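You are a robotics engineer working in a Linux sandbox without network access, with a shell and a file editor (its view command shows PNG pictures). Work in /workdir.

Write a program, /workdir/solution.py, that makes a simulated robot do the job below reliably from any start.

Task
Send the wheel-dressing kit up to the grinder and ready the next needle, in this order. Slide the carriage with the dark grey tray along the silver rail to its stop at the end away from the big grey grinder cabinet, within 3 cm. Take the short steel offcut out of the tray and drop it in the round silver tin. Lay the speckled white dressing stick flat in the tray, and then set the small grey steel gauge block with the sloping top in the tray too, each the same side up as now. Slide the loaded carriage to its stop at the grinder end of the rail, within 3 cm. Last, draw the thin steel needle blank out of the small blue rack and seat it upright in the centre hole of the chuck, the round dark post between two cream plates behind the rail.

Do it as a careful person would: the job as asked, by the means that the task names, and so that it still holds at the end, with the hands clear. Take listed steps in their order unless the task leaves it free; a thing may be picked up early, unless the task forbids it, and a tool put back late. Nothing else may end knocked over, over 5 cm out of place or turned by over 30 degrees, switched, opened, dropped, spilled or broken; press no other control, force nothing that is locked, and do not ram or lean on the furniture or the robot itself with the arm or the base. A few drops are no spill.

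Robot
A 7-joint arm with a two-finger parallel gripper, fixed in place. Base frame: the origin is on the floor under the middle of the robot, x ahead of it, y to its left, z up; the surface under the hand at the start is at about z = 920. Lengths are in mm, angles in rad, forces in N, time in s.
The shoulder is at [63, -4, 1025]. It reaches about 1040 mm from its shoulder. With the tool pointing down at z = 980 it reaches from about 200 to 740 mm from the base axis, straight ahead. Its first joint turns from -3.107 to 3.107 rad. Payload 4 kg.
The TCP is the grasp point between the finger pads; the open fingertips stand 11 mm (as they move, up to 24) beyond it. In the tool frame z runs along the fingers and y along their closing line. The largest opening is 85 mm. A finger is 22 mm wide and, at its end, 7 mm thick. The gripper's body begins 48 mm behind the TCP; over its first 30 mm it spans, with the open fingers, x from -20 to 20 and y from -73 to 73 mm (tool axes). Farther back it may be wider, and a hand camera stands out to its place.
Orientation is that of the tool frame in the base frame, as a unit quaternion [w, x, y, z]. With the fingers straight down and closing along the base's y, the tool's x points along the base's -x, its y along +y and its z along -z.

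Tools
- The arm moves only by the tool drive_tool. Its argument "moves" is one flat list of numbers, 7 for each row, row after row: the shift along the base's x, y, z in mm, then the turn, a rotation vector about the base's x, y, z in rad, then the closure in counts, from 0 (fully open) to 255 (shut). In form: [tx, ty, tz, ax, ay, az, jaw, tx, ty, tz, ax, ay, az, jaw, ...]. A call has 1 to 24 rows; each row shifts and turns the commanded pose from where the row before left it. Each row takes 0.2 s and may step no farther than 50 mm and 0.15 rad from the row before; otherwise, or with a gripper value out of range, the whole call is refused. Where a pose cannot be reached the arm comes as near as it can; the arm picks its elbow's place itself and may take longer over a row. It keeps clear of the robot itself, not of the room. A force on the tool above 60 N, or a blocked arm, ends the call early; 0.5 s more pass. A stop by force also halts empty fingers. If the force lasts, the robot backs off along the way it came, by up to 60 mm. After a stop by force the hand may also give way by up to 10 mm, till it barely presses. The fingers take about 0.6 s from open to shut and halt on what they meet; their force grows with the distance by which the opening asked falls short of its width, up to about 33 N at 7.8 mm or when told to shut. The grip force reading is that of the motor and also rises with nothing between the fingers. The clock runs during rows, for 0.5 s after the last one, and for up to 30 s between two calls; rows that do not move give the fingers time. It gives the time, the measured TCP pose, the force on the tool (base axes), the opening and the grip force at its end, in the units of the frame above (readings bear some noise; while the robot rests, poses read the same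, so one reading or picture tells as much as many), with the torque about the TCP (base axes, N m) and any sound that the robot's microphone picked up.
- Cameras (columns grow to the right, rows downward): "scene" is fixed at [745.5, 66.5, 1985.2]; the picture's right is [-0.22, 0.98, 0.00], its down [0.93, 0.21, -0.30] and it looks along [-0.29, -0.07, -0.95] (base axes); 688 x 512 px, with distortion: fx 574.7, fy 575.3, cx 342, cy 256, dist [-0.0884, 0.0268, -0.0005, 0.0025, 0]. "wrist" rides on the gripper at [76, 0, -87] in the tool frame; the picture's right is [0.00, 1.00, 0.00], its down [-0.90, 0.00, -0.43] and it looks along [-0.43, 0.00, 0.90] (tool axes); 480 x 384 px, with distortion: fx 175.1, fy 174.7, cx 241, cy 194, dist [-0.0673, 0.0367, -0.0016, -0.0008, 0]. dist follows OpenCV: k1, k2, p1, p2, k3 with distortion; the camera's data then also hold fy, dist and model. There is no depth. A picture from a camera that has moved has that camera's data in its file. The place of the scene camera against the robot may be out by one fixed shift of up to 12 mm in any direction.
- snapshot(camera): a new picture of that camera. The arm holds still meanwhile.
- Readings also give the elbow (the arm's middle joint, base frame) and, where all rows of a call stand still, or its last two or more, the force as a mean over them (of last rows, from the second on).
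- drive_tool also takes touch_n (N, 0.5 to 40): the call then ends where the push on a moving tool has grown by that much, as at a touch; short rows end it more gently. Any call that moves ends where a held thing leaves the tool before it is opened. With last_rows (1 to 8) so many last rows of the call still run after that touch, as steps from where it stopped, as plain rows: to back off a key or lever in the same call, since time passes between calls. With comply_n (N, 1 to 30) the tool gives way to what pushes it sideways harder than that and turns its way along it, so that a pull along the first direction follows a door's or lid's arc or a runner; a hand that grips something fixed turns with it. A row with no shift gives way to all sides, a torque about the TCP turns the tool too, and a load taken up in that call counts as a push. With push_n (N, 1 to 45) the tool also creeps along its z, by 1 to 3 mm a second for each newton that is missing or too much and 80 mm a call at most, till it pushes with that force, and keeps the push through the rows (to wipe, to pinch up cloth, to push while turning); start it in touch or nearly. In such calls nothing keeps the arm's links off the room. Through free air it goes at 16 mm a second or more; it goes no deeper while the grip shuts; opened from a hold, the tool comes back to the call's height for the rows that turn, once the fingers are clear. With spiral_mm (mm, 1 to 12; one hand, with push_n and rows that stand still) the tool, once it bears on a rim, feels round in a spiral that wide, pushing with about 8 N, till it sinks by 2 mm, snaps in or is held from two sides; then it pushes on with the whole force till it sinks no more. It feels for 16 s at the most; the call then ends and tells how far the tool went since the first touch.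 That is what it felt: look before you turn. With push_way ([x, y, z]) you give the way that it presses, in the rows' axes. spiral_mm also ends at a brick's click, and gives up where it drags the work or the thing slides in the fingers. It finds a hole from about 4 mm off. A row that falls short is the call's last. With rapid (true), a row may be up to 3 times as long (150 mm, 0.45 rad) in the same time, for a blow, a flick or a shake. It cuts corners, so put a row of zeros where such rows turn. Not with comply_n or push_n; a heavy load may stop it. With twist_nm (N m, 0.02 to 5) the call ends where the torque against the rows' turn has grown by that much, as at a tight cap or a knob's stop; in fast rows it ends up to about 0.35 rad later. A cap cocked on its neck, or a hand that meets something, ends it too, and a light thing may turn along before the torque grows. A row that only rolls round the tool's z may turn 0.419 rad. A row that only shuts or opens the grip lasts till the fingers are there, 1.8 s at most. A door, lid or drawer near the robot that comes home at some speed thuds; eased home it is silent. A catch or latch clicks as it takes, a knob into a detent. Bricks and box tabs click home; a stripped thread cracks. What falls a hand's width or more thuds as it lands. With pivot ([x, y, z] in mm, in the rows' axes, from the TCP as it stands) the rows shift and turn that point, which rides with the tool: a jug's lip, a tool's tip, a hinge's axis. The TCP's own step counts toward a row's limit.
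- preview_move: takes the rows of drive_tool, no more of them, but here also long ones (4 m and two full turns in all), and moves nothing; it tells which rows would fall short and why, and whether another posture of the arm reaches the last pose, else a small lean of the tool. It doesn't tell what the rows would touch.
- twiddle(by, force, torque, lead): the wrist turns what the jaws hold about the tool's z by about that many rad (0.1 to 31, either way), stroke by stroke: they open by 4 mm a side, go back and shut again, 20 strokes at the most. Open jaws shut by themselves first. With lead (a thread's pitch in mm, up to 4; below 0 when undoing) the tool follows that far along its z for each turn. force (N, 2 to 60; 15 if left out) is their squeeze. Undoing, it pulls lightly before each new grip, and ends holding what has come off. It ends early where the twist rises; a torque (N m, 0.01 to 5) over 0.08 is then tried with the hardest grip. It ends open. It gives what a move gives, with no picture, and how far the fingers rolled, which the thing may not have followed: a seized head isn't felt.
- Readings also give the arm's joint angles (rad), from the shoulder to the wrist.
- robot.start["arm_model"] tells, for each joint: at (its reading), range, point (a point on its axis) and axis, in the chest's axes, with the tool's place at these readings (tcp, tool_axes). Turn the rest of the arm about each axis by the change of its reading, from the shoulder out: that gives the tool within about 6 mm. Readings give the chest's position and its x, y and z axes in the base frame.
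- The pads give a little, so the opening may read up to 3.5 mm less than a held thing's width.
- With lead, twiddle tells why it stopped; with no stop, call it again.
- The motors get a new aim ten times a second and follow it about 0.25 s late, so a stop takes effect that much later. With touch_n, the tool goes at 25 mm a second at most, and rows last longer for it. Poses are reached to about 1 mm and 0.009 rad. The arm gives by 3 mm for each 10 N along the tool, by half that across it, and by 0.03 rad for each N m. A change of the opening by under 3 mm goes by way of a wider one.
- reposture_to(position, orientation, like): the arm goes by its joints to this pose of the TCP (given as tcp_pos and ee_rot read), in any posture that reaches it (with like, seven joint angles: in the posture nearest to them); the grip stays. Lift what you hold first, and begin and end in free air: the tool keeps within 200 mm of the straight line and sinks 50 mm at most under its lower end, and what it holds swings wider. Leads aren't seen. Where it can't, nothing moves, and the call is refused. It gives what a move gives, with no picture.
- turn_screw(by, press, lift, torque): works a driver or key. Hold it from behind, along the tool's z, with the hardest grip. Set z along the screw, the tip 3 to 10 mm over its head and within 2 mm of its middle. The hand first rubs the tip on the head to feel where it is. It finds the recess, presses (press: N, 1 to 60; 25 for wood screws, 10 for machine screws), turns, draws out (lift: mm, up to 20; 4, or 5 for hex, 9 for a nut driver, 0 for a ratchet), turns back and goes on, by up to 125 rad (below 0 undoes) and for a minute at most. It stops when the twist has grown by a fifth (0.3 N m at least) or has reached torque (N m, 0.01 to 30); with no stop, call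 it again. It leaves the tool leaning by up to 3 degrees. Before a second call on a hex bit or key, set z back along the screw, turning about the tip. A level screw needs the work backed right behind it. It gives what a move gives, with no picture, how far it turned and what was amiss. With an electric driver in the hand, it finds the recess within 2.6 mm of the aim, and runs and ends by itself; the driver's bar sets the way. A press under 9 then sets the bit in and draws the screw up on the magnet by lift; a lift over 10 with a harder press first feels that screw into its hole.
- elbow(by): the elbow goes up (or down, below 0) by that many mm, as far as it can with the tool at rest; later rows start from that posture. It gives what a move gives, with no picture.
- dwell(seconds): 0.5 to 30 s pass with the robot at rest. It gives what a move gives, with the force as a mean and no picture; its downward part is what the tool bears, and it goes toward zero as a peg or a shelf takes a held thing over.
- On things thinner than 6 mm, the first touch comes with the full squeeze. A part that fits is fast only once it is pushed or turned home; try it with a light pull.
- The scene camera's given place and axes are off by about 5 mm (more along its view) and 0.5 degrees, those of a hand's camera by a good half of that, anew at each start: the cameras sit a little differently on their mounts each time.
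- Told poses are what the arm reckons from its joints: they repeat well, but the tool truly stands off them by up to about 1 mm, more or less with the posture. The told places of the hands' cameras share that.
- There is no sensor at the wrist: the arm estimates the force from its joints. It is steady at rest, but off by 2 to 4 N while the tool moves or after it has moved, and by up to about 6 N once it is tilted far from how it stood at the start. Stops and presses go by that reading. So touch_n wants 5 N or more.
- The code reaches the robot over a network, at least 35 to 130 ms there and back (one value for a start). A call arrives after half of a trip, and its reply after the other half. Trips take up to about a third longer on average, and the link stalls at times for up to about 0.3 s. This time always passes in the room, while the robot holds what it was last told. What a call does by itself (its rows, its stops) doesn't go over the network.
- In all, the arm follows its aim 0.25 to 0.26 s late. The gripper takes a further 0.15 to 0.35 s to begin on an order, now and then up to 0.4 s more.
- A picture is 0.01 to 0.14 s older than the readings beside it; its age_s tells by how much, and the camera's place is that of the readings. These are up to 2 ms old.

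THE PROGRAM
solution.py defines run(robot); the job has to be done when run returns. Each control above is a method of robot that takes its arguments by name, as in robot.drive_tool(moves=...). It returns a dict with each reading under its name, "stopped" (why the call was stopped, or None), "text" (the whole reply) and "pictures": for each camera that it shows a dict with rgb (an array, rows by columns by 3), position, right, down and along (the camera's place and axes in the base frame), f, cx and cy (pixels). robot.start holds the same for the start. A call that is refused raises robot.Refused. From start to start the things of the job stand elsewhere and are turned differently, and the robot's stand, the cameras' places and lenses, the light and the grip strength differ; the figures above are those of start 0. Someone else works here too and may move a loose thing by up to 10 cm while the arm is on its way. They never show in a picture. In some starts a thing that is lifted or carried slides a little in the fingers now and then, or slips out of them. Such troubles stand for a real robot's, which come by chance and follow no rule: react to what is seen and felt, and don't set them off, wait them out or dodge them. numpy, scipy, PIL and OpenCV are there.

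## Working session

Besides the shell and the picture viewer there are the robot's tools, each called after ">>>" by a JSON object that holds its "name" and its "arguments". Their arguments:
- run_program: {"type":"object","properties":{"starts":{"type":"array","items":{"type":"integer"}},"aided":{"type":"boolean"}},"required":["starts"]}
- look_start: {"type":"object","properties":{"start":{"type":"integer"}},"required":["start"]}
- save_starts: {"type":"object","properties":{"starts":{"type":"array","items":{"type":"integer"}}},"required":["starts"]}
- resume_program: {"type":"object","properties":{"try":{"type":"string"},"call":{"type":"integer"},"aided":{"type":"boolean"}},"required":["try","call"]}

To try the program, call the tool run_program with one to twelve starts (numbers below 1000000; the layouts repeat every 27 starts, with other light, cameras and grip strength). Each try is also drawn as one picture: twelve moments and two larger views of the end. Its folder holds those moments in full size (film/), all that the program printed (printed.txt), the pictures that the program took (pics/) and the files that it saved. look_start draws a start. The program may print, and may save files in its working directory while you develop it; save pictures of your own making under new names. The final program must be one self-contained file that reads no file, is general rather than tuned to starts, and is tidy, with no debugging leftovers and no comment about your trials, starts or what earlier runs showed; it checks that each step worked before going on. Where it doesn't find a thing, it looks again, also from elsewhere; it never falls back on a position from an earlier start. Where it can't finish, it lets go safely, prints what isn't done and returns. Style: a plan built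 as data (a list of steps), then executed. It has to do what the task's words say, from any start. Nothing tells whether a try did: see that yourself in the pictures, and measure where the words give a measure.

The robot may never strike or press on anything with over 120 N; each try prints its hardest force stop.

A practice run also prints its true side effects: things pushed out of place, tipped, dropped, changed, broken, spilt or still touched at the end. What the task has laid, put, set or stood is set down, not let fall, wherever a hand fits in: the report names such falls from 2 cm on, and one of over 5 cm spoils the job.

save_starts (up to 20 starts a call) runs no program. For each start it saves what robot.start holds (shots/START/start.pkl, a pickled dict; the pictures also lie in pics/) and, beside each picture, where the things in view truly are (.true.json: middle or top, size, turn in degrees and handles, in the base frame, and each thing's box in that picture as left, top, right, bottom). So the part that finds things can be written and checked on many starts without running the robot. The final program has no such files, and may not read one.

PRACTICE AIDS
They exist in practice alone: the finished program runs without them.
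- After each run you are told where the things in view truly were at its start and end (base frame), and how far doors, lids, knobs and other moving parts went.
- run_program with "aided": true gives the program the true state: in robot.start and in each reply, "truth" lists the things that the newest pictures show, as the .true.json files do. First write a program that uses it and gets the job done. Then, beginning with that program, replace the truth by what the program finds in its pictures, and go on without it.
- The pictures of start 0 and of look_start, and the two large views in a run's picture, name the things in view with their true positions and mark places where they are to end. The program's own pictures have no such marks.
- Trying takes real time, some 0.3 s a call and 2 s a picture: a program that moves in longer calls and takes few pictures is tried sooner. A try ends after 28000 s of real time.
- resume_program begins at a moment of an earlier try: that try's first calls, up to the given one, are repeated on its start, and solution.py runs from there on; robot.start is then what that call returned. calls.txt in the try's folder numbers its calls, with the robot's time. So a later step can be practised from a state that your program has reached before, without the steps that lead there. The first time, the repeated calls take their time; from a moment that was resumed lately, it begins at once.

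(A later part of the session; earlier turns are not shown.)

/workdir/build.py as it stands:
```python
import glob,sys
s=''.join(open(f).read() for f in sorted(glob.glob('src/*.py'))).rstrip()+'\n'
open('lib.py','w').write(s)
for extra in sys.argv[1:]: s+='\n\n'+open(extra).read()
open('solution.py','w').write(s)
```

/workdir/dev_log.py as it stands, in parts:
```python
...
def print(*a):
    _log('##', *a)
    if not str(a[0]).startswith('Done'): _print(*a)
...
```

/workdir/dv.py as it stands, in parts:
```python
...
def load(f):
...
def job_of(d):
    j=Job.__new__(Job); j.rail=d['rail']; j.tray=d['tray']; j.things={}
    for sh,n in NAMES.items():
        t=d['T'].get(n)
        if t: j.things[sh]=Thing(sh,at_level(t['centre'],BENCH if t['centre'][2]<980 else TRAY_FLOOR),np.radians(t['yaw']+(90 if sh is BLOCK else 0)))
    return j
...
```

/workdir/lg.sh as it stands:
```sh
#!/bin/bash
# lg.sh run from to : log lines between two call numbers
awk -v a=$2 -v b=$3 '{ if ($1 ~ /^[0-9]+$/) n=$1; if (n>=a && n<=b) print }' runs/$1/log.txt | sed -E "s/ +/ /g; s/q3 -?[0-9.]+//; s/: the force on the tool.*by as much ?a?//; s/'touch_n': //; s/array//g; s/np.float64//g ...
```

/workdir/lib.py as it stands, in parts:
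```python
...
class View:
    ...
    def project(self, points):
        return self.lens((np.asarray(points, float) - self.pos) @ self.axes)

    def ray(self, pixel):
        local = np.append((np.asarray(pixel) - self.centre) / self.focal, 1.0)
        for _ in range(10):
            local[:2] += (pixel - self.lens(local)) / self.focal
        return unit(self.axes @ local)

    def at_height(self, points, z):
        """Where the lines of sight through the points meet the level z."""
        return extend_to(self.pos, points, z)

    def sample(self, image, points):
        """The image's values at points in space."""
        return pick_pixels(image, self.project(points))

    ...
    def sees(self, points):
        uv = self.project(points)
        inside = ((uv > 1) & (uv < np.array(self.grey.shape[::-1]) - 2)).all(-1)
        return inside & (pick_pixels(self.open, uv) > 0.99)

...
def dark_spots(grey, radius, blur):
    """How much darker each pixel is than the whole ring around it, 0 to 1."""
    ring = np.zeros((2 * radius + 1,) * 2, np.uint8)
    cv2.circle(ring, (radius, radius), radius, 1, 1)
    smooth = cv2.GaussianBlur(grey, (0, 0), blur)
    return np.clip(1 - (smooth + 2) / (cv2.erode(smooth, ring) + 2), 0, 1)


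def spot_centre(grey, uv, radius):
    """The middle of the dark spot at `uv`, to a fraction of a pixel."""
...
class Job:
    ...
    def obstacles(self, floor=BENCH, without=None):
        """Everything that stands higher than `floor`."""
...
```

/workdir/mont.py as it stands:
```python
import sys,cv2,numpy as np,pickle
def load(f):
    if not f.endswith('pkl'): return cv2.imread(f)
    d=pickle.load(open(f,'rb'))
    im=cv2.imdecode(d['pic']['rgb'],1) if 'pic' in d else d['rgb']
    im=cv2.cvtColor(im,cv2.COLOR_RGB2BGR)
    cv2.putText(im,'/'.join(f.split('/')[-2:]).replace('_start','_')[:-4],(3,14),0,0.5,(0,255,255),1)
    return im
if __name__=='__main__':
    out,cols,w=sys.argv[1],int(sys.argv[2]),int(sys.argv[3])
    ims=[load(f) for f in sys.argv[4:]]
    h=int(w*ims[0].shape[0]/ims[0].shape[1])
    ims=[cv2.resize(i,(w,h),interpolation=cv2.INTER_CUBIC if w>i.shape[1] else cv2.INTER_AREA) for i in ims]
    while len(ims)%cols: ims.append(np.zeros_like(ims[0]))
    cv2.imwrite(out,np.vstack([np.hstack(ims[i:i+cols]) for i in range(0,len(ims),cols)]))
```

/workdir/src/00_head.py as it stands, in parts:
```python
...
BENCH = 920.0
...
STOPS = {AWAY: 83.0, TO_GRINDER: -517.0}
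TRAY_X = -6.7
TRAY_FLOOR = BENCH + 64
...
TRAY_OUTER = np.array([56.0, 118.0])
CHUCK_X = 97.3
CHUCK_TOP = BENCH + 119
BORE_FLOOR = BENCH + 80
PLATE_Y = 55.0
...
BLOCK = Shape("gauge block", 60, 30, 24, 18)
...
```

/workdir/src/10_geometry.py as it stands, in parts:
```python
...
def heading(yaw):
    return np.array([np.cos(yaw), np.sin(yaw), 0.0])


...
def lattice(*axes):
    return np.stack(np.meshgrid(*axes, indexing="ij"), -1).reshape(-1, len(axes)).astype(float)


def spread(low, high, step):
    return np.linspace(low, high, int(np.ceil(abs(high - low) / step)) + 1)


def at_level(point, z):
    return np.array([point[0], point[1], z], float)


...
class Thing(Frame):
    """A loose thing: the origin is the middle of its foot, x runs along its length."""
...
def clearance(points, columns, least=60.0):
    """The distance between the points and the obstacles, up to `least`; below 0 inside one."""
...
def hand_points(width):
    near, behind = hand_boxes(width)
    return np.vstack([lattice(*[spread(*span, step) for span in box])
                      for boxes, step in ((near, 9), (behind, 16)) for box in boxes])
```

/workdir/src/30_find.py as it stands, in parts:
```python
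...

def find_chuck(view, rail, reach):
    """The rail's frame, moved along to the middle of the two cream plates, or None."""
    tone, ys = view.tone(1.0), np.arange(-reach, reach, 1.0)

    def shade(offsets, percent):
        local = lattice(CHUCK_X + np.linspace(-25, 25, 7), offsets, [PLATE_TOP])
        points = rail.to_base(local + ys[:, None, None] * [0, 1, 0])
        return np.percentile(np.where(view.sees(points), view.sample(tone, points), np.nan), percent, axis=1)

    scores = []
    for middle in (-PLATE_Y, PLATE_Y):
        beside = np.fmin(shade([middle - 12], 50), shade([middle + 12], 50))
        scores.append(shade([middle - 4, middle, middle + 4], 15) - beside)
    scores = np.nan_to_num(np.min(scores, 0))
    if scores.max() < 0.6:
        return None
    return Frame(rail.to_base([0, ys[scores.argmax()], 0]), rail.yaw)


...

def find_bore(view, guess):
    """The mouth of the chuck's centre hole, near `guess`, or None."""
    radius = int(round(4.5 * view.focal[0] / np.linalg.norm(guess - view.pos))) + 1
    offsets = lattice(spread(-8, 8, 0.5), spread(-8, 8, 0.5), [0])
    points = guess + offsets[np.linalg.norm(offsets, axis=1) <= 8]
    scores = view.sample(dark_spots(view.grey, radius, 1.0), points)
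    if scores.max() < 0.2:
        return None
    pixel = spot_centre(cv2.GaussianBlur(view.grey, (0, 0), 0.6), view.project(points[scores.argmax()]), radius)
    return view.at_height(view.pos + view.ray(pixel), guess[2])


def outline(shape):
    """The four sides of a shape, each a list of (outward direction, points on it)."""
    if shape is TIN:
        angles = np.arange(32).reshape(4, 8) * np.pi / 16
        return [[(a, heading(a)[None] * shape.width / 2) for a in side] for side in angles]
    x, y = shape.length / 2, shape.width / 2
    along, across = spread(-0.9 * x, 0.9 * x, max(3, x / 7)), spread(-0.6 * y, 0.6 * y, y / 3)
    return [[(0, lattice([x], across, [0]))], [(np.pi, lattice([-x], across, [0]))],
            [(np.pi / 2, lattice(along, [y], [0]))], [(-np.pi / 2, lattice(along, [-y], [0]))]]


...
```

>>> {"name": "run_program", "arguments": {"starts": [2,4,6,7,8,9], "aided": true}}

```text
start 2: the program ran to its end; ended at 243 s after 118 calls; force stops 0; side effects: blank is still touched; picture: runs/013_start2/film.png
truly, at the start (base frame, mm): shuttle carriage middle [583.0, -100.0, 978.0], slid to 250.0 (shut 0.0, open 600.0); steel offcut middle [580.0, -120.0, 986.0], turned 0.0 degrees; scrap tin middle [451.0, -137.0, 945.0], turned 16.0 degrees; white dressing stick middle [444.0, 212.0, 932.0], turned -108.0 degrees; shuttle tray top [581.0, -100.0, 984.0], turned -90.0 degrees; angle gauge block middle [428.0, 393.0, 932.0], turned -85.0 degrees; needle blank middle [366.0, 62.0, 986.0], turned -90.0 degrees; index chuck bore top [685.0, 167.0, 1000.0], turned -90.0 degrees; blue needle rack middle [400.0, 64.0, 942.0], turned 0.0 degrees; needle pallet middle [710.0, -21.0, 1176.0], turned -91.0 degrees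; needle pallet middle [711.0, -22.0, 1196.0], turned -90.0 degrees; needle pallet middle [711.0, -23.0, 1155.0], turned -90.0 degrees; needle pallet middle [710.0, -22.0, 1135.0], turned -90.0 degrees; needle pallet middle [711.0, -21.0, 1114.0], turned -91.0 degrees; needle pallet middle [710.0, -23.0, 1094.0], turned -90.0 degrees; needle pallet middle [711.0, -22.0, 1073.0], turned -90.0 degrees
truly, at the end (base frame, mm): shuttle carriage middle [583.0, -350.0, 978.0], slid to -0.0 (shut 0.0, open 600.0); steel offcut middle [451.0, -135.0, 927.0], turned -5.0 degrees; scrap tin middle [451.0, -137.0, 945.0], turned 16.0 degrees; white dressing stick middle [571.0, -331.0, 996.0], turned -90.0 degrees; shuttle tray top [581.0, -350.0, 984.0], turned -90.0 degrees; angle gauge block middle [601.0, -430.0, 996.0], turned -90.0 degrees; needle blank middle [688.0, 183.0, 1120.0], turned -85.0 degrees; index chuck bore top [685.0, 167.0, 1000.0], turned -90.0 degrees; index chuck middle [685.0, 167.0, 1006.0], turned to 0.0 degrees (shut 0.0, open 240.0); needle pallet middle [710.0, -22.0, 1135.0], turned -90.0 degrees; needle pallet middle [711.0, -21.0, 1114.0], turned -91.0 degrees; needle pallet middle [711.0, -23.0, 1155.0], turned -90.0 degrees; needle pallet middle [710.0, -21.0, 1176.0], turned -91.0 degrees; needle pallet middle [710.0, -23.0, 1094.0], turned -90.0 degrees; needle pallet middle [711.0, -22.0, 1196.0], turned -90.0 degrees; needle pallet middle [711.0, -22.0, 1073.0], turned -90.0 degrees
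truly, parts that move: shuttle carriage slides from 0 (shut) to 600 (open) mm: 250 at the start, -0 to 600 on the way, -0 at the end; white index wheel turns from 0 (shut) to 240 (open) degrees: 0 at the start, 0 to 0 on the way, 0 at the end; index chuck turns from 0 (shut) to 240 (open) degrees: 0 at the start, 0 to 0 on the way, 0 at the end; speed switch turns from 0 (shut) to 90 (open) degrees: 0 at the start, 0 to 0 on the way, 0 at the end; mode switch turns from 0 (shut) to 90 (open) degrees: 0 at the start, 0 to 0 on the way, 0 at the end; start button slides from 0 (shut) to 4 (open) mm: -0 at the start, -0 to -0 on the way, -0 at the end; coolant switch turns from 0 (shut) to 90 (open) degrees: 0 at the start, 0 to 0 on the way, 0 at the end; stop button slides from 0 (shut) to 4 (open) mm: -0 at the start, -0 to -0 on the way, -0 at the end
seat the needle in the chuck: the chuck's hole cannot be made out
seat the needle in the chuck: the chuck's hole cannot be made out
seat the needle in the chuck: the chuck's hole cannot be made out
Not done: seat the needle in the chuck; take the hand away

start 4: the program ran to its end; ended at 263 s after 130 calls; force stops 0; side effects: none; picture: runs/013_start4/film.png
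truly, at the start (base frame, mm): shuttle carriage middle [583.0, -100.0, 978.0], slid to 250.0 (shut 0.0, open 600.0); steel offcut middle [580.0, -120.0, 986.0], turned 0.0 degrees; scrap tin middle [426.0, -40.0, 945.0], turned 10.0 degrees; white dressing stick middle [307.0, 295.0, 932.0], turned -92.0 degrees; shuttle tray top [581.0, -100.0, 984.0], turned -90.0 degrees; angle gauge block middle [477.0, 345.0, 932.0], turned -85.0 degrees; needle blank middle [366.0, 52.0, 986.0], turned -90.0 degrees; index chuck bore top [685.0, 167.0, 1000.0], turned -90.0 degrees; blue needle rack middle [400.0, 54.0, 942.0], turned 0.0 degrees; needle pallet middle [710.0, -21.0, 1176.0], turned -91.0 degrees; needle pallet middle [711.0, -22.0, 1196.0], turned -90.0 degrees; needle pallet middle [711.0, -21.0, 1114.0], turned -91.0 degrees; needle pallet middle [710.0, -23.0, 1094.0], turned -90.0 degrees; needle pallet middle [711.0, -22.0, 1073.0], turned -90.0 degrees; needle pallet middle [710.0, -21.0, 1053.0], turned -91.0 degrees; needle pallet middle [711.0, -23.0, 1033.0], turned -90.0 degrees
truly, at the end (base frame, mm): shuttle carriage middle [583.0, -350.0, 978.0], slid to -0.0 (shut 0.0, open 600.0); steel offcut middle [427.0, -38.0, 927.0], turned -51.0 degrees; scrap tin middle [426.0, -40.0, 945.0], turned 10.0 degrees; white dressing stick middle [571.0, -329.0, 996.0], turned -90.0 degrees; shuttle tray top [581.0, -350.0, 984.0], turned -90.0 degrees; angle gauge block middle [600.0, -429.0, 996.0], turned -91.0 degrees; index chuck bore top [685.0, 167.0, 1000.0], turned -90.0 degrees; blue needle rack middle [400.0, 53.0, 942.0], turned 1.0 degrees; index chuck middle [685.0, 167.0, 1006.0], turned to 0.0 degrees (shut 0.0, open 240.0); needle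 pallet middle [710.0, -21.0, 1176.0], turned -91.0 degrees; needle pallet middle [710.0, -22.0, 1135.0], turned -90.0 degrees; needle pallet middle [711.0, -23.0, 1155.0], turned -90.0 degrees; needle pallet middle [711.0, -22.0, 1196.0], turned -90.0 degrees; white index wheel middle [654.0, 368.0, 975.0], turned to 0.0 degrees (shut 0.0, open 240.0); needle pallet middle [711.0, -21.0, 1114.0], turned -91.0 degrees; needle pallet middle [710.0, -23.0, 1094.0], turned -90.0 degrees
truly, parts that move: shuttle carriage slides from 0 (shut) to 600 (open) mm: 250 at the start, -0 to 600 on the way, -0 at the end; white index wheel turns from 0 (shut) to 240 (open) degrees: 0 at the start, 0 to 0 on the way, 0 at the end; index chuck turns from 0 (shut) to 240 (open) degrees: 0 at the start, 0 to 0 on the way, 0 at the end; speed switch turns from 0 (shut) to 90 (open) degrees: 0 at the start, 0 to 0 on the way, 0 at the end; start button slides from 0 (shut) to 4 (open) mm: -0 at the start, -0 to -0 on the way, -0 at the end

start 6: the program ran to its end; ended at 342 s after 166 calls; force stops 0; side effects: none; picture: runs/013_start6/film.png
truly, at the start (base frame, mm): shuttle carriage middle [583.0, -150.0, 978.0], slid to 250.0 (shut 0.0, open 600.0); steel offcut middle [580.0, -170.0, 986.0], turned 0.0 degrees; scrap tin middle [351.0, -3.0, 945.0], turned 104.0 degrees; white dressing stick middle [346.0, 313.0, 932.0], turned -160.0 degrees; shuttle tray top [581.0, -150.0, 984.0], turned -90.0 degrees; angle gauge block middle [469.0, 544.0, 932.0], turned 119.0 degrees; needle blank middle [366.0, 109.0, 986.0], turned -90.0 degrees; index chuck bore top [685.0, 117.0, 1000.0], turned -90.0 degrees; blue needle rack middle [400.0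, 111.0, 942.0], turned 0.0 degrees; index chuck middle [685.0, 117.0, 1006.0], turned to 0.0 degrees (shut 0.0, open 240.0); needle pallet middle [710.0, -71.0, 1176.0], turned -91.0 degrees; needle pallet middle [711.0, -72.0, 1196.0], turned -90.0 degrees; needle pallet middle [711.0, -73.0, 1155.0], turned -90.0 degrees; needle pallet middle [710.0, -72.0, 1135.0], turned -90.0 degrees; needle pallet middle [711.0, -71.0, 1114.0], turned -91.0 degrees; needle pallet middle [710.0, -73.0, 1094.0], turned -90.0 degrees
truly, at the end (base frame, mm): shuttle carriage middle [583.0, -400.0, 978.0], slid to -0.0 (shut 0.0, open 600.0); steel offcut middle [347.0, 2.0, 927.0], turned 29.0 degrees; scrap tin middle [351.0, -3.0, 945.0], turned 104.0 degrees; white dressing stick middle [572.0, -380.0, 996.0], turned 90.0 degrees; shuttle tray top [581.0, -400.0, 984.0], turned -90.0 degrees; angle gauge block middle [597.0, -482.0, 996.0], turned 90.0 degrees; index chuck bore top [685.0, 117.0, 1000.0], turned -90.0 degrees; blue needle rack middle [400.0, 111.0, 942.0], turned 0.0 degrees; index chuck middle [685.0, 117.0, 1006.0], turned to 0.0 degrees (shut 0.0, open 240.0); needle pallet middle [710.0, -71.0, 1176.0], turned -91.0 degrees; needle pallet middle [710.0, -72.0, 1135.0], turned -90.0 degrees; needle pallet middle [711.0, -73.0, 1155.0], turned -90.0 degrees; needle pallet middle [711.0, -72.0, 1196.0], turned -90.0 degrees; needle pallet middle [711.0, -71.0, 1114.0], turned -91.0 degrees; needle pallet middle [710.0, -73.0, 1094.0], turned -90.0 degrees; needle pallet middle [711.0, -72.0, 1073.0], turned -90.0 degrees
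truly, parts that move: shuttle carriage slides from 0 (shut) to 600 (open) mm: 250 at the start, -0 to 600 on the way, -0 at the end; index chuck turns from 0 (shut) to 240 (open) degrees: 0 at the start, 0 to 0 on the way, 0 at the end; white index wheel turns from 0 (shut) to 240 (open) degrees: 0 at the start, 0 to 0 on the way, 0 at the end; speed switch turns from 0 (shut) to 90 (open) degrees: 0 at the start, 0 to 0 on the way, 0 at the end; mode switch turns from 0 (shut) to 90 (open) degrees: 0 at the start, 0 to 0 on the way, 0 at the end; coolant switch turns from 0 (shut) to 90 (open) degrees: 0 at the start, 0 to 0 on the way, 0 at the end
lay the dressing stick in the tray: the dressing stick slipped out of the fingers
set the gauge block in the tray: the gauge block slipped out of the fingers

start 7: the program ran to its end; ended at 253 s after 122 calls; force stops 0; side effects: none; picture: runs/013_start7/film.png
truly, at the start (base frame, mm): shuttle carriage middle [533.0, -100.0, 978.0], slid to 250.0 (shut 0.0, open 600.0); steel offcut middle [530.0, -120.0, 986.0], turned 0.0 degrees; scrap tin middle [395.0, 33.0, 945.0], turned -84.0 degrees; white dressing stick middle [379.0, 335.0, 932.0], turned 39.0 degrees; shuttle tray top [531.0, -100.0, 984.0], turned -90.0 degrees; angle gauge block middle [283.0, 193.0, 932.0], turned 167.0 degrees; needle blank middle [316.0, 124.0, 986.0], turned -90.0 degrees; index chuck bore top [635.0, 167.0, 1000.0], turned -90.0 degrees; start button middle [113.0, -378.0, 1220.0], slid to -0.0 (shut 0.0, open 4.0); speed switch middle [115.0, -373.0, 1100.0], turned to 0.0 degrees (shut 0.0, open 90.0); sponge middle [622.0, -274.0, 936.0]; needle pallet middle [661.0, -22.0, 1196.0], turned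 -90.0 degrees; needle pallet middle [660.0, -21.0, 1176.0], turned -91.0 degrees; needle pallet middle [661.0, -23.0, 1155.0], turned -90.0 degrees; needle pallet middle [660.0, -22.0, 1135.0], turned -90.0 degrees; needle pallet middle [661.0, -21.0, 1114.0], turned -91.0 degrees
truly, at the end (base frame, mm): shuttle carriage middle [533.0, -350.0, 978.0], slid to -0.0 (shut 0.0, open 600.0); steel offcut middle [397.0, 36.0, 927.0], turned -41.0 degrees; scrap tin middle [395.0, 33.0, 945.0], turned -84.0 degrees; white dressing stick middle [522.0, -332.0, 996.0], turned 89.0 degrees; shuttle tray top [531.0, -350.0, 984.0], turned -90.0 degrees; angle gauge block middle [553.0, -432.0, 1000.0], turned 90.0 degrees; index chuck bore top [635.0, 167.0, 1000.0], turned -90.0 degrees; blue needle rack middle [350.0, 127.0, 942.0], turned -1.0 degrees; index chuck middle [635.0, 167.0, 1006.0], turned to 0.0 degrees (shut 0.0, open 240.0); needle pallet middle [660.0, -21.0, 1176.0], turned -91.0 degrees; needle pallet middle [660.0, -22.0, 1135.0], turned -90.0 degrees; needle pallet middle [661.0, -23.0, 1155.0], turned -90.0 degrees; needle pallet middle [661.0, -22.0, 1196.0], turned -90.0 degrees; needle pallet middle [661.0, -21.0, 1114.0], turned -91.0 degrees; needle pallet middle [660.0, -23.0, 1094.0], turned -90.0 degrees; needle pallet middle [661.0, -22.0, 1073.0], turned -90.0 degrees
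truly, parts that move: shuttle carriage slides from 0 (shut) to 600 (open) mm: 250 at the start, -0 to 600 on the way, -0 at the end; start button slides from 0 (shut) to 4 (open) mm: -0 at the start, -0 to -0 on the way, -0 at the end; speed switch turns from 0 (shut) to 90 (open) degrees: 0 at the start, 0 to 0 on the way, 0 at the end; white index wheel turns from 0 (shut) to 240 (open) degrees: 0 at the start, 0 to 0 on the way, 0 at the end; index chuck turns from 0 (shut) to 240 (open) degrees: 0 at the start, 0 to 0 on the way, 0 at the end

start 8: the program ran to its end; ended at 245 s after 122 calls; force stops 0; side effects: blank is still touched; picture: runs/013_start8/film.png
truly, at the start (base frame, mm): shuttle carriage middle [583.0, -50.0, 978.0], slid to 250.0 (shut 0.0, open 600.0); steel offcut middle [580.0, -70.0, 986.0], turned 0.0 degrees; scrap tin middle [313.0, 128.0, 945.0], turned -175.0 degrees; white dressing stick middle [403.0, 329.0, 932.0], turned 146.0 degrees; shuttle tray top [581.0, -50.0, 984.0], turned -90.0 degrees; angle gauge block middle [442.0, 491.0, 932.0], turned 11.0 degrees; index chuck bore top [685.0, 217.0, 1000.0], turned -90.0 degrees; blue needle rack middle [444.0, 150.0, 942.0], turned 0.0 degrees; needle pallet middle [711.0, 28.0, 1196.0], turned -90.0 degrees; needle pallet middle [710.0, 29.0, 1176.0], turned -90.0 degrees; needle pallet middle [711.0, 27.0, 1155.0], turned -89.0 degrees; needle pallet middle [710.0, 28.0, 1135.0], turned -90.0 degrees; needle pallet middle [711.0, 29.0, 1114.0], turned -91.0 degrees; needle pallet middle [710.0, 27.0, 1094.0], turned -90.0 degrees; index chuck middle [685.0, 217.0, 1006.0], turned to 0.0 degrees (shut 0.0, open 240.0); needle pallet middle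 [711.0, 28.0, 1073.0], turned -90.0 degrees
truly, at the end (base frame, mm): shuttle carriage middle [583.0, -300.0, 978.0], slid to -0.0 (shut 0.0, open 600.0); steel offcut middle [312.0, 129.0, 927.0], turned 11.0 degrees; scrap tin middle [313.0, 128.0, 945.0], turned -175.0 degrees; white dressing stick middle [573.0, -280.0, 996.0], turned 90.0 degrees; shuttle tray top [581.0, -300.0, 984.0], turned -90.0 degrees; angle gauge block middle [600.0, -379.0, 996.0], turned -90.0 degrees; needle blank middle [687.0, 226.0, 1119.0], turned -92.0 degrees; index chuck bore top [685.0, 217.0, 1000.0], turned -90.0 degrees; index chuck middle [685.0, 217.0, 1006.0], turned to 0.0 degrees (shut 0.0, open 240.0); needle pallet middle [710.0, 28.0, 1135.0], turned -90.0 degrees; needle pallet middle [711.0, 29.0, 1114.0], turned -91.0 degrees; needle pallet middle [711.0, 27.0, 1155.0], turned -89.0 degrees; needle pallet middle [710.0, 29.0, 1176.0], turned -90.0 degrees; needle pallet middle [710.0, 27.0, 1094.0], turned -90.0 degrees; needle pallet middle [711.0, 28.0, 1196.0], turned -90.0 degrees; needle pallet middle [711.0, 28.0, 1073.0], turned -90.0 degrees
truly, parts that move: shuttle carriage slides from 0 (shut) to 600 (open) mm: 250 at the start, -0 to 600 on the way, -0 at the end; index chuck turns from 0 (shut) to 240 (open) degrees: 0 at the start, 0 to 0 on the way, 0 at the end; white index wheel turns from 0 (shut) to 240 (open) degrees: 0 at the start, 0 to 0 on the way, 0 at the end
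seat the needle in the chuck: the chuck's hole cannot be made out
seat the needle in the chuck: the chuck's hole cannot be made out
seat the needle in the chuck: the chuck's hole cannot be made out
Not done: seat the needle in the chuck; take the hand away

start 9: the program ran to its end; ended at 260 s after 121 calls; force stops 0; side effects: blank is still touched; picture: runs/013_start9/film.png
truly, at the start (base frame, mm): shuttle carriage middle [533.0, -100.0, 978.0], slid to 250.0 (shut 0.0, open 600.0); steel offcut middle [530.0, -120.0, 986.0], turned 0.0 degrees; scrap tin middle [265.0, -173.0, 945.0], turned 16.0 degrees; white dressing stick middle [312.0, 68.0, 932.0], turned -6.0 degrees; shuttle tray top [531.0, -100.0, 984.0], turned -90.0 degrees; angle gauge block middle [388.0, 436.0, 932.0], turned 81.0 degrees; needle blank middle [316.0, 139.0, 986.0], turned -90.0 degrees; index chuck bore top [635.0, 167.0, 1000.0], turned -90.0 degrees; start button middle [113.0, -378.0, 1220.0], slid to -0.0 (shut 0.0, open 4.0); speed switch middle [115.0, -373.0, 1100.0], turned to 0.0 degrees (shut 0.0, open 90.0); stop button middle [38.0, -350.0, 1220.0], slid to -0.0 (shut 0.0, open 4.0); mode switch middle [115.0, -373.0, 1000.0], turned to 0.0 degrees (shut 0.0, open 90.0); needle pallet middle [660.0, -21.0, 1176.0], turned -91.0 degrees; needle pallet middle [661.0, -22.0, 1196.0], turned -90.0 degrees; needle pallet middle [661.0, -23.0, 1155.0], turned -90.0 degrees; needle pallet middle [660.0, -22.0, 1135.0], turned -90.0 degrees
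truly, at the end (base frame, mm): shuttle carriage middle [533.0, -350.0, 978.0], slid to -0.0 (shut 0.0, open 600.0); steel offcut middle [266.0, -172.0, 927.0], turned 4.0 degrees; scrap tin middle [265.0, -173.0, 945.0], turned 16.0 degrees; white dressing stick middle [522.0, -330.0, 996.0], turned 90.0 degrees; shuttle tray top [531.0, -350.0, 984.0], turned -90.0 degrees; angle gauge block middle [553.0, -429.0, 1000.0], turned 90.0 degrees; needle blank middle [638.0, 179.0, 1119.0], turned -102.0 degrees; index chuck bore top [635.0, 167.0, 1000.0], turned -90.0 degrees; index chuck middle [635.0, 167.0, 1006.0], turned to 0.0 degrees (shut 0.0, open 240.0); needle pallet middle [660.0, -22.0, 1135.0], turned -90.0 degrees; needle pallet middle [661.0, -21.0, 1114.0], turned -91.0 degrees; needle pallet middle [661.0, -23.0, 1155.0], turned -90.0 degrees; needle pallet middle [660.0, -21.0, 1176.0], turned -91.0 degrees; needle pallet middle [660.0, -23.0, 1094.0], turned -90.0 degrees; needle pallet middle [661.0, -22.0, 1196.0], turned -90.0 degrees; needle pallet middle [661.0, -22.0, 1073.0], turned -90.0 degrees
truly, parts that move: shuttle carriage slides from 0 (shut) to 600 (open) mm: 250 at the start, -0 to 600 on the way, -0 at the end; start button slides from 0 (shut) to 4 (open) mm: -0 at the start, -0 to -0 on the way, -0 at the end; speed switch turns from 0 (shut) to 90 (open) degrees: 0 at the start, 0 to 0 on the way, 0 at the end; stop button slides from 0 (shut) to 4 (open) mm: -0 at the start, -0 to -0 on the way, -0 at the end; mode switch turns from 0 (shut) to 90 (open) degrees: 0 at the start, 0 to 0 on the way, 0 at the end; white index wheel turns from 0 (shut) to 240 (open) degrees: 0 at the start, 0 to 0 on the way, 0 at the end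; index chuck turns from 0 (shut) to 240 (open) degrees: 0 at the start, 0 to 0 on the way, 0 at the end; coolant switch turns from 0 (shut) to 90 (open) degrees: 0 at the start, 0 to 0 on the way, 0 at the end
seat the needle in the chuck: the chuck's hole cannot be made out
seat the needle in the chuck: the chuck's hole cannot be made out
seat the needle in the chuck: the chuck's hole cannot be made out
Not done: seat the needle in the chuck; take the hand away
```

```bash
cd /workdir && python3 - <<'E'
from dv import *
import glob
for s in (7,9,4):
    last=None
    for f in sorted(glob.glob('runs/013_start%d/v*.pkl'%s)):
        t=pickle.load(open(f,'rb'))['T']['angle gauge block']; k=(t['centre'],t['yaw'],t['tilt'],t['foot_top_z'],t.get('size'))
        if k!=last: print(s,f[-8:-4],*k)
        last=k
for s in (2,4,6,7,8,9):
    for f in sorted(glob.glob('runs/013_start%d/v*.pkl'%s)):
        d=pickle.load(open(f,'rb'))
        if d['held'] and d['held'][0]!='offcut':
            n=[k for k in d['T'] if d['held'][0] in k and 'rack' not in k and 'pallet' not in k][0]; t=d['T'][n]
            print(s,f[-8:-4],n[-6:],(np.array(t['centre'])-d['pos']).round(0),t['tilt'],end=' | ')
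    print()
E
grep -h "cpu" runs/013*/log.txt | cut -c1-120; ./lg.sh 013_start6 60 112 | grep -B3 -A4 "left the" | cut -c1-170
python3 mont.py v/m.png 3 480 runs/013_start2/v008.pkl runs/013_start9/v008.pkl runs/013_start8/v008.pkl
```

```text
7 v003 [283.0, 193.0, 932.0] 167.0 0 [920.0, 944.0] [30.0, 60.0, 24.0]
7 v074 [554.0, 167.0, 1065.0] 90.0 0 [1053.0, 1077.0] [30.0, 60.0, 24.0]
7 v081 [553.0, 168.0, 1000.0] 90.0 8 [984.0, 1016.0] [30.0, 60.0, 24.0]
7 v093 [553.0, -432.0, 1000.0] 90.0 8 [984.0, 1015.0] [30.0, 60.0, 24.0]
9 v003 [388.0, 436.0, 932.0] 81.0 0 [920.0, 944.0] [30.0, 60.0, 24.0]
9 v075 [553.0, 171.0, 1068.0] 90.0 0 [1056.0, 1080.0] [30.0, 60.0, 24.0]
9 v082 [553.0, 171.0, 1000.0] 90.0 8 [984.0, 1015.0] [30.0, 60.0, 24.0]
9 v094 [553.0, -429.0, 1000.0] 90.0 8 [984.0, 1015.0] [30.0, 60.0, 24.0]
4 v003 [477.0, 345.0, 932.0] -85.0 0 [920.0, 944.0] [30.0, 60.0, 24.0]
4 v068 [444.0, 421.0, 932.0] -89.0 0 [920.0, 944.0] [30.0, 60.0, 24.0]
4 v079 [600.0, 170.0, 1068.0] -91.0 0 [1056.0, 1080.0] [30.0, 60.0, 24.0]
4 v086 [600.0, 171.0, 996.0] -91.0 0 [984.0, 1008.0] [30.0, 60.0, 24.0]
4 v098 [600.0, -429.0, 996.0] -91.0 0 [984.0, 1008.0] [30.0, 60.0, 24.0]
2 v053  stick [  0.   1. -13.] 0 | 2 v072  block [ -1.   1. -17.] 1 | 2 v108  blank [  2.  -0. -16.] 1 | 2 v110  blank [  4.   0. -15.] 2 | 2 v112  blank [  3.   0. -16.] 1 | 2 v114  blank [  3.   0. -15.] 1 | 2 v116  blank [  3.   0. -16.] 1 | 2 v118  blank [  3.   0. -15.] 1 | 
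4 v054  stick [ -1.   0. -13.] 0 | 4 v079  block [ -2.   0. -14.] 0 | 4 v115  blank [  2.  -0. -16.] 1 | 4 v117  blank [  1.   1. -16.] 2 | 4 v126  blank [  2.   0. -16.] 2 | 
6 v079  stick [  0.   1. -13.] 0 | 6 v115  block [ -3.   0. -19.] 7 | 6 v151  blank [  2.  -0. -16.] 1 | 6 v153  blank [  2.  -1. -17.] 1 | 6 v162  blank [  3.  -1. -16.] 1 | 
7 v054  stick [  0.   0. -14.] 0 | 7 v074  block [  0.   0. -18.] 0 | 7 v110  blank [  2.  -1. -16.] 1 | 7 v112  blank [  4.  -0. -16.] 1 | 7 v118  blank [  3.   0. -16.] 1 | 
8 v054  stick [ -0. -12. -13.] 0 | 8 v075  block [ -2.   1. -14.] 0 | 8 v112  blank [  2.   1. -16.] 2 | 8 v114  blank [  3.   1. -16.] 2 | 8 v116  blank [  2.   1. -16.] 1 | 8 v118  blank [  2.   2. -16.] 2 | 8 v120  blank [  2.   1. -16.] 1 | 8 v122  blank [  2.   1. -16.] 2 | 
9 v055  stick [  0.  38. -14.] 0 | 9 v075  block [  1.  -0. -14.] 0 | 9 v111  blank [  2.  -1. -16.] 1 | 9 v113  blank [  2.  -0. -16.] 2 | 9 v115  blank [  2.   0. -16.] 2 | 9 v117  blank [  2.  -0. -16.] 2 | 9 v119  blank [  2.   0. -16.] 2 | 9 v121  blank [  2.  -0. -16.] 2 | 
cpu 23.959879232 wall 227.94121265411377 rail (array([687.  , 182.09,   0.  ]), -0.0023681943451934508) -535.5 [ 0.27  2
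cpu 26.199435868000002 wall 251.82378315925598 rail (array([687.58, 170.74,   0.  ]), -0.002706008042780043) -524.5 [ 0.
cpu 54.299657951 wall 328.25843572616577 rail (array([687.06, 107.87,   0.  ]), -0.0012906898043505406) -510.0 [ 1.12  2
cpu 24.114300318 wall 233.4931538105011 rail (array([637.01, 160.92,   0.  ]), -0.0008499988263466573) -512.5 [ 0.33 -0.
cpu 23.281788125 wall 229.28844809532166 rail (array([687.27, 224.66,   0.  ]), -0.0035127566587389637) -528.5 [-1.15 -2
cpu 24.319919584 wall 239.44976139068604 rail (array([637.83, 178.9 ,   0.  ]), -0.0010697447101302587) -532.5 [ 0.48 -1
95 drive 9 [ 0. 0. -44.6] 112 {8.0} t 196.5 p [473.6, 544.4, 949.8] F [2.5, 0.6, -0.2] w 48.3  
96 drive 4 [0. 0. 0.] 255 t 198.3 p [473.5, 544.3, 950.2] F [2.2, 0.2, -0.3] w 31.4  
97 drive 2 [ 0. 0. 20.] 255 t 199.3 p [473.4, 545.0, 970.4] F [1.5, 0.5, -0.6] w 21.1  
98 drive 24 [ 119.4 -402.3 134.6] 255 t 201.1 p [473.7, 545.3, 971.4] F [2.0, -0.1, 0.8] w 0.0  stopped in row 1: the held thing left the tool; the commande
## set the gauge block in the tray: the gauge block slipped out of the fingers
99 drive 3 [0. 0. 0.] 223 t 202.7 p [473.7, 544.9, 969.9] F [3.2, 0.1, -0.4] w 10.9  
100 drive 2 [ 0. 0. 45.] 223 t 203.9 p [473.8, 545.4, 1015.2] F [2.3, 0.2, 0.1] w 10.9  
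101 snap scene
```

View /workdir/v/m.png

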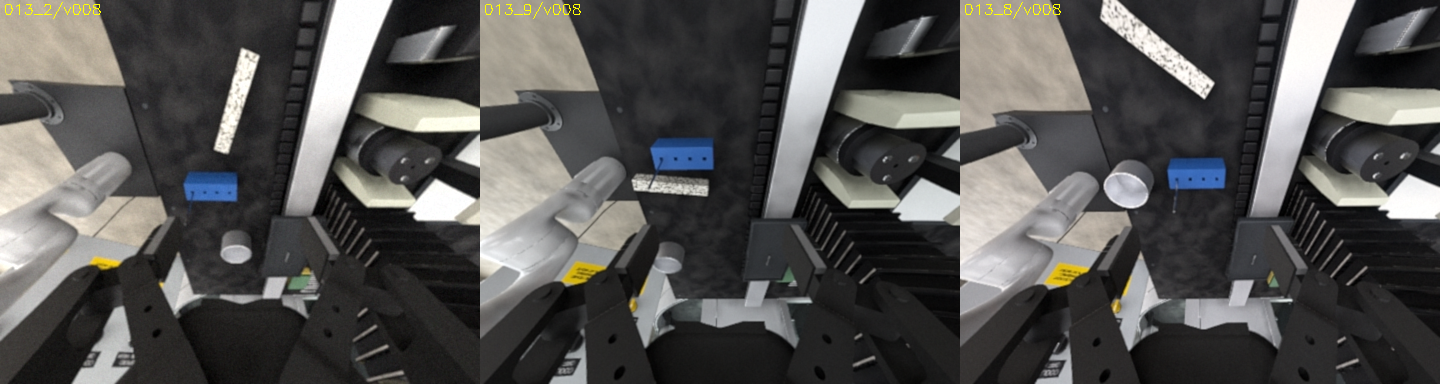

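```bash
cd /workdir && python3 - <<'E'
p='src/30_find.py'; s=open(p).read()
i=s.index("def find_bore("); j=s.index("def outline(")
s=s[:i]+'''def find_bore(view, guess, reach):
    """The mouth of the chuck's centre hole, a dark spot amid three bright screws, or None."""
    radius = round(4.5 * view.focal[0] / np.linalg.norm(guess - view.pos)) + 1
    points = guess + lattice(spread(-reach, reach, 0.7), spread(-reach, reach, 0.7), [0])
    screws = np.array([heading(angle) * SCREW_RING for angle in np.arange(36) * np.pi / 18]).reshape(3, 12, 3)
    tone = view.tone(radius / 3)
    ring = view.sample(tone, points[:, None, None] + screws)
    shine = np.clip(ring - np.median(ring, (1, 2), keepdims=True), 0, 0.3).mean(1).max(1) / 0.3
    scores = view.sample(dark_spots(view.grey, radius, 0.8), points) * shine * view.sees(points)
    if scores.max() < 0.2:
        return None
    pixel = spot_centre(cv2.GaussianBlur(view.grey, (0, 0), 0.6), view.project(points[scores.argmax()]), radius)
    find_bore.s = scores.max(), scores[np.linalg.norm(points - points[scores.argmax()], axis=1) > 6].max()
    return view.at_height(view.pos + view.ray(pixel), guess[2])


'''+s[j:]
s=s.replace("def find_chuck(view, rail, reach):","def find_chuck(view, rail):").replace("np.arange(-reach, reach, 1.0)","np.arange(-700, 700, 1.0)")
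open(p,'w').write(s)
p='src/00_head.py'; s=open(p).read()
s=s.replace("TRAY_X = -6.7","TRAY_X = -9.0").replace("CHUCK_X = 97.3","CHUCK_X = 95.0").replace("BORE_FLOOR = BENCH + 80","SCREW_RING = 18.0")
open(p,'w').write(s)
E
python3 build.py; python3 - <<'E'
from dv import *
import glob
for R in sorted(glob.glob('runs/013*'))+['runs/012_start%d'%s for s in (1,3,5)]:
    out=[]
    for f in sorted(glob.glob(R+'/v*.pkl')):
        d=pickle.load(open(f,'rb')); c=at_level(d['T']['index chuck bore']['centre'] if 'centre' in d['T']['index chuck bore'] else d['T']['index chuck bore']['top'],1039)
        if not (f.endswith('v008.pkl') and '013' in f or (d['held'] and d['held'][0]=='needle' and np.linalg.norm((d['pos']-c)[:2])<30 and d['pos'][2]>1125)): continue
        v=load(f)['view']; b=find_bore(v,c+[3,10,0],35)
        out.append('None' if b is None else '%s %.2f %.2f'%((b-c)[:2].round(1),*find_bore.s))
    print(R[5:],*out[:3],sep=' | ')
d=load('runs/013_start7/v074.pkl'); j=job_of(d); del j.things[BLOCK]
hand=hand_points(30.)
for z in (1038,1049,1060,1071):
    print(z,[(c.top,round(clearance(at_level(d['pos'],z)+hand@d['rot'].T,[c]))) for c in j.obstacles() if clearance(at_level(d['pos'],z)+hand@d['rot'].T,[c])<20],[(c.top,round(clearance(Thing(BLOCK,at_level(d['pos'],z-26),0).points(),[c]))) for c in j.obstacles() if clearance(Thing(BLOCK,at_level(d['pos'],z-26),0).points(),[c])<20])
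E
```

```text
013_start2 | [-3.1  0.5] 0.22 0.06 | [-2.8 -0.5] 0.57 0.12 | [-2.8 -0.6] 0.60 0.10
013_start4 | [-1.1  1.2] 0.59 0.11 | [-1.6 -1.1] 0.76 0.07
013_start6 | [-2.7  0.8] 0.24 0.02 | [-1.3 -0.6] 0.60 0.14
013_start7 | [-1.2 -1. ] 0.58 0.13 | [-0.3 -1.3] 0.65 0.07
013_start8 | [-2.4  0.6] 0.22 0.04 | [-1.8 -2. ] 0.70 0.12 | [-1.5 -2.1] 0.65 0.19
013_start9 | [-1.   1.3] 0.43 0.15 | [-2. -0.] 0.71 0.20 | [-2.  -0.1] 0.68 0.10
012_start1 | [-0.5 -0.4] 0.70 0.14
012_start3 | [-0.1 -1.7] 0.62 0.26
012_start5 | [-0.4  0.9] 0.55 0.11
1038 [(np.float64(1009.0), 11)] [(1044.0, 11), (993.0, 19), (np.float64(1009.0), 11)]
1049 [(np.float64(1009.0), 20)] [(1044.0, 11), (np.float64(1009.0), 18)]
1060 [] [(1044.0, 11)]
1071 [] [(1044.0, 11)]
```

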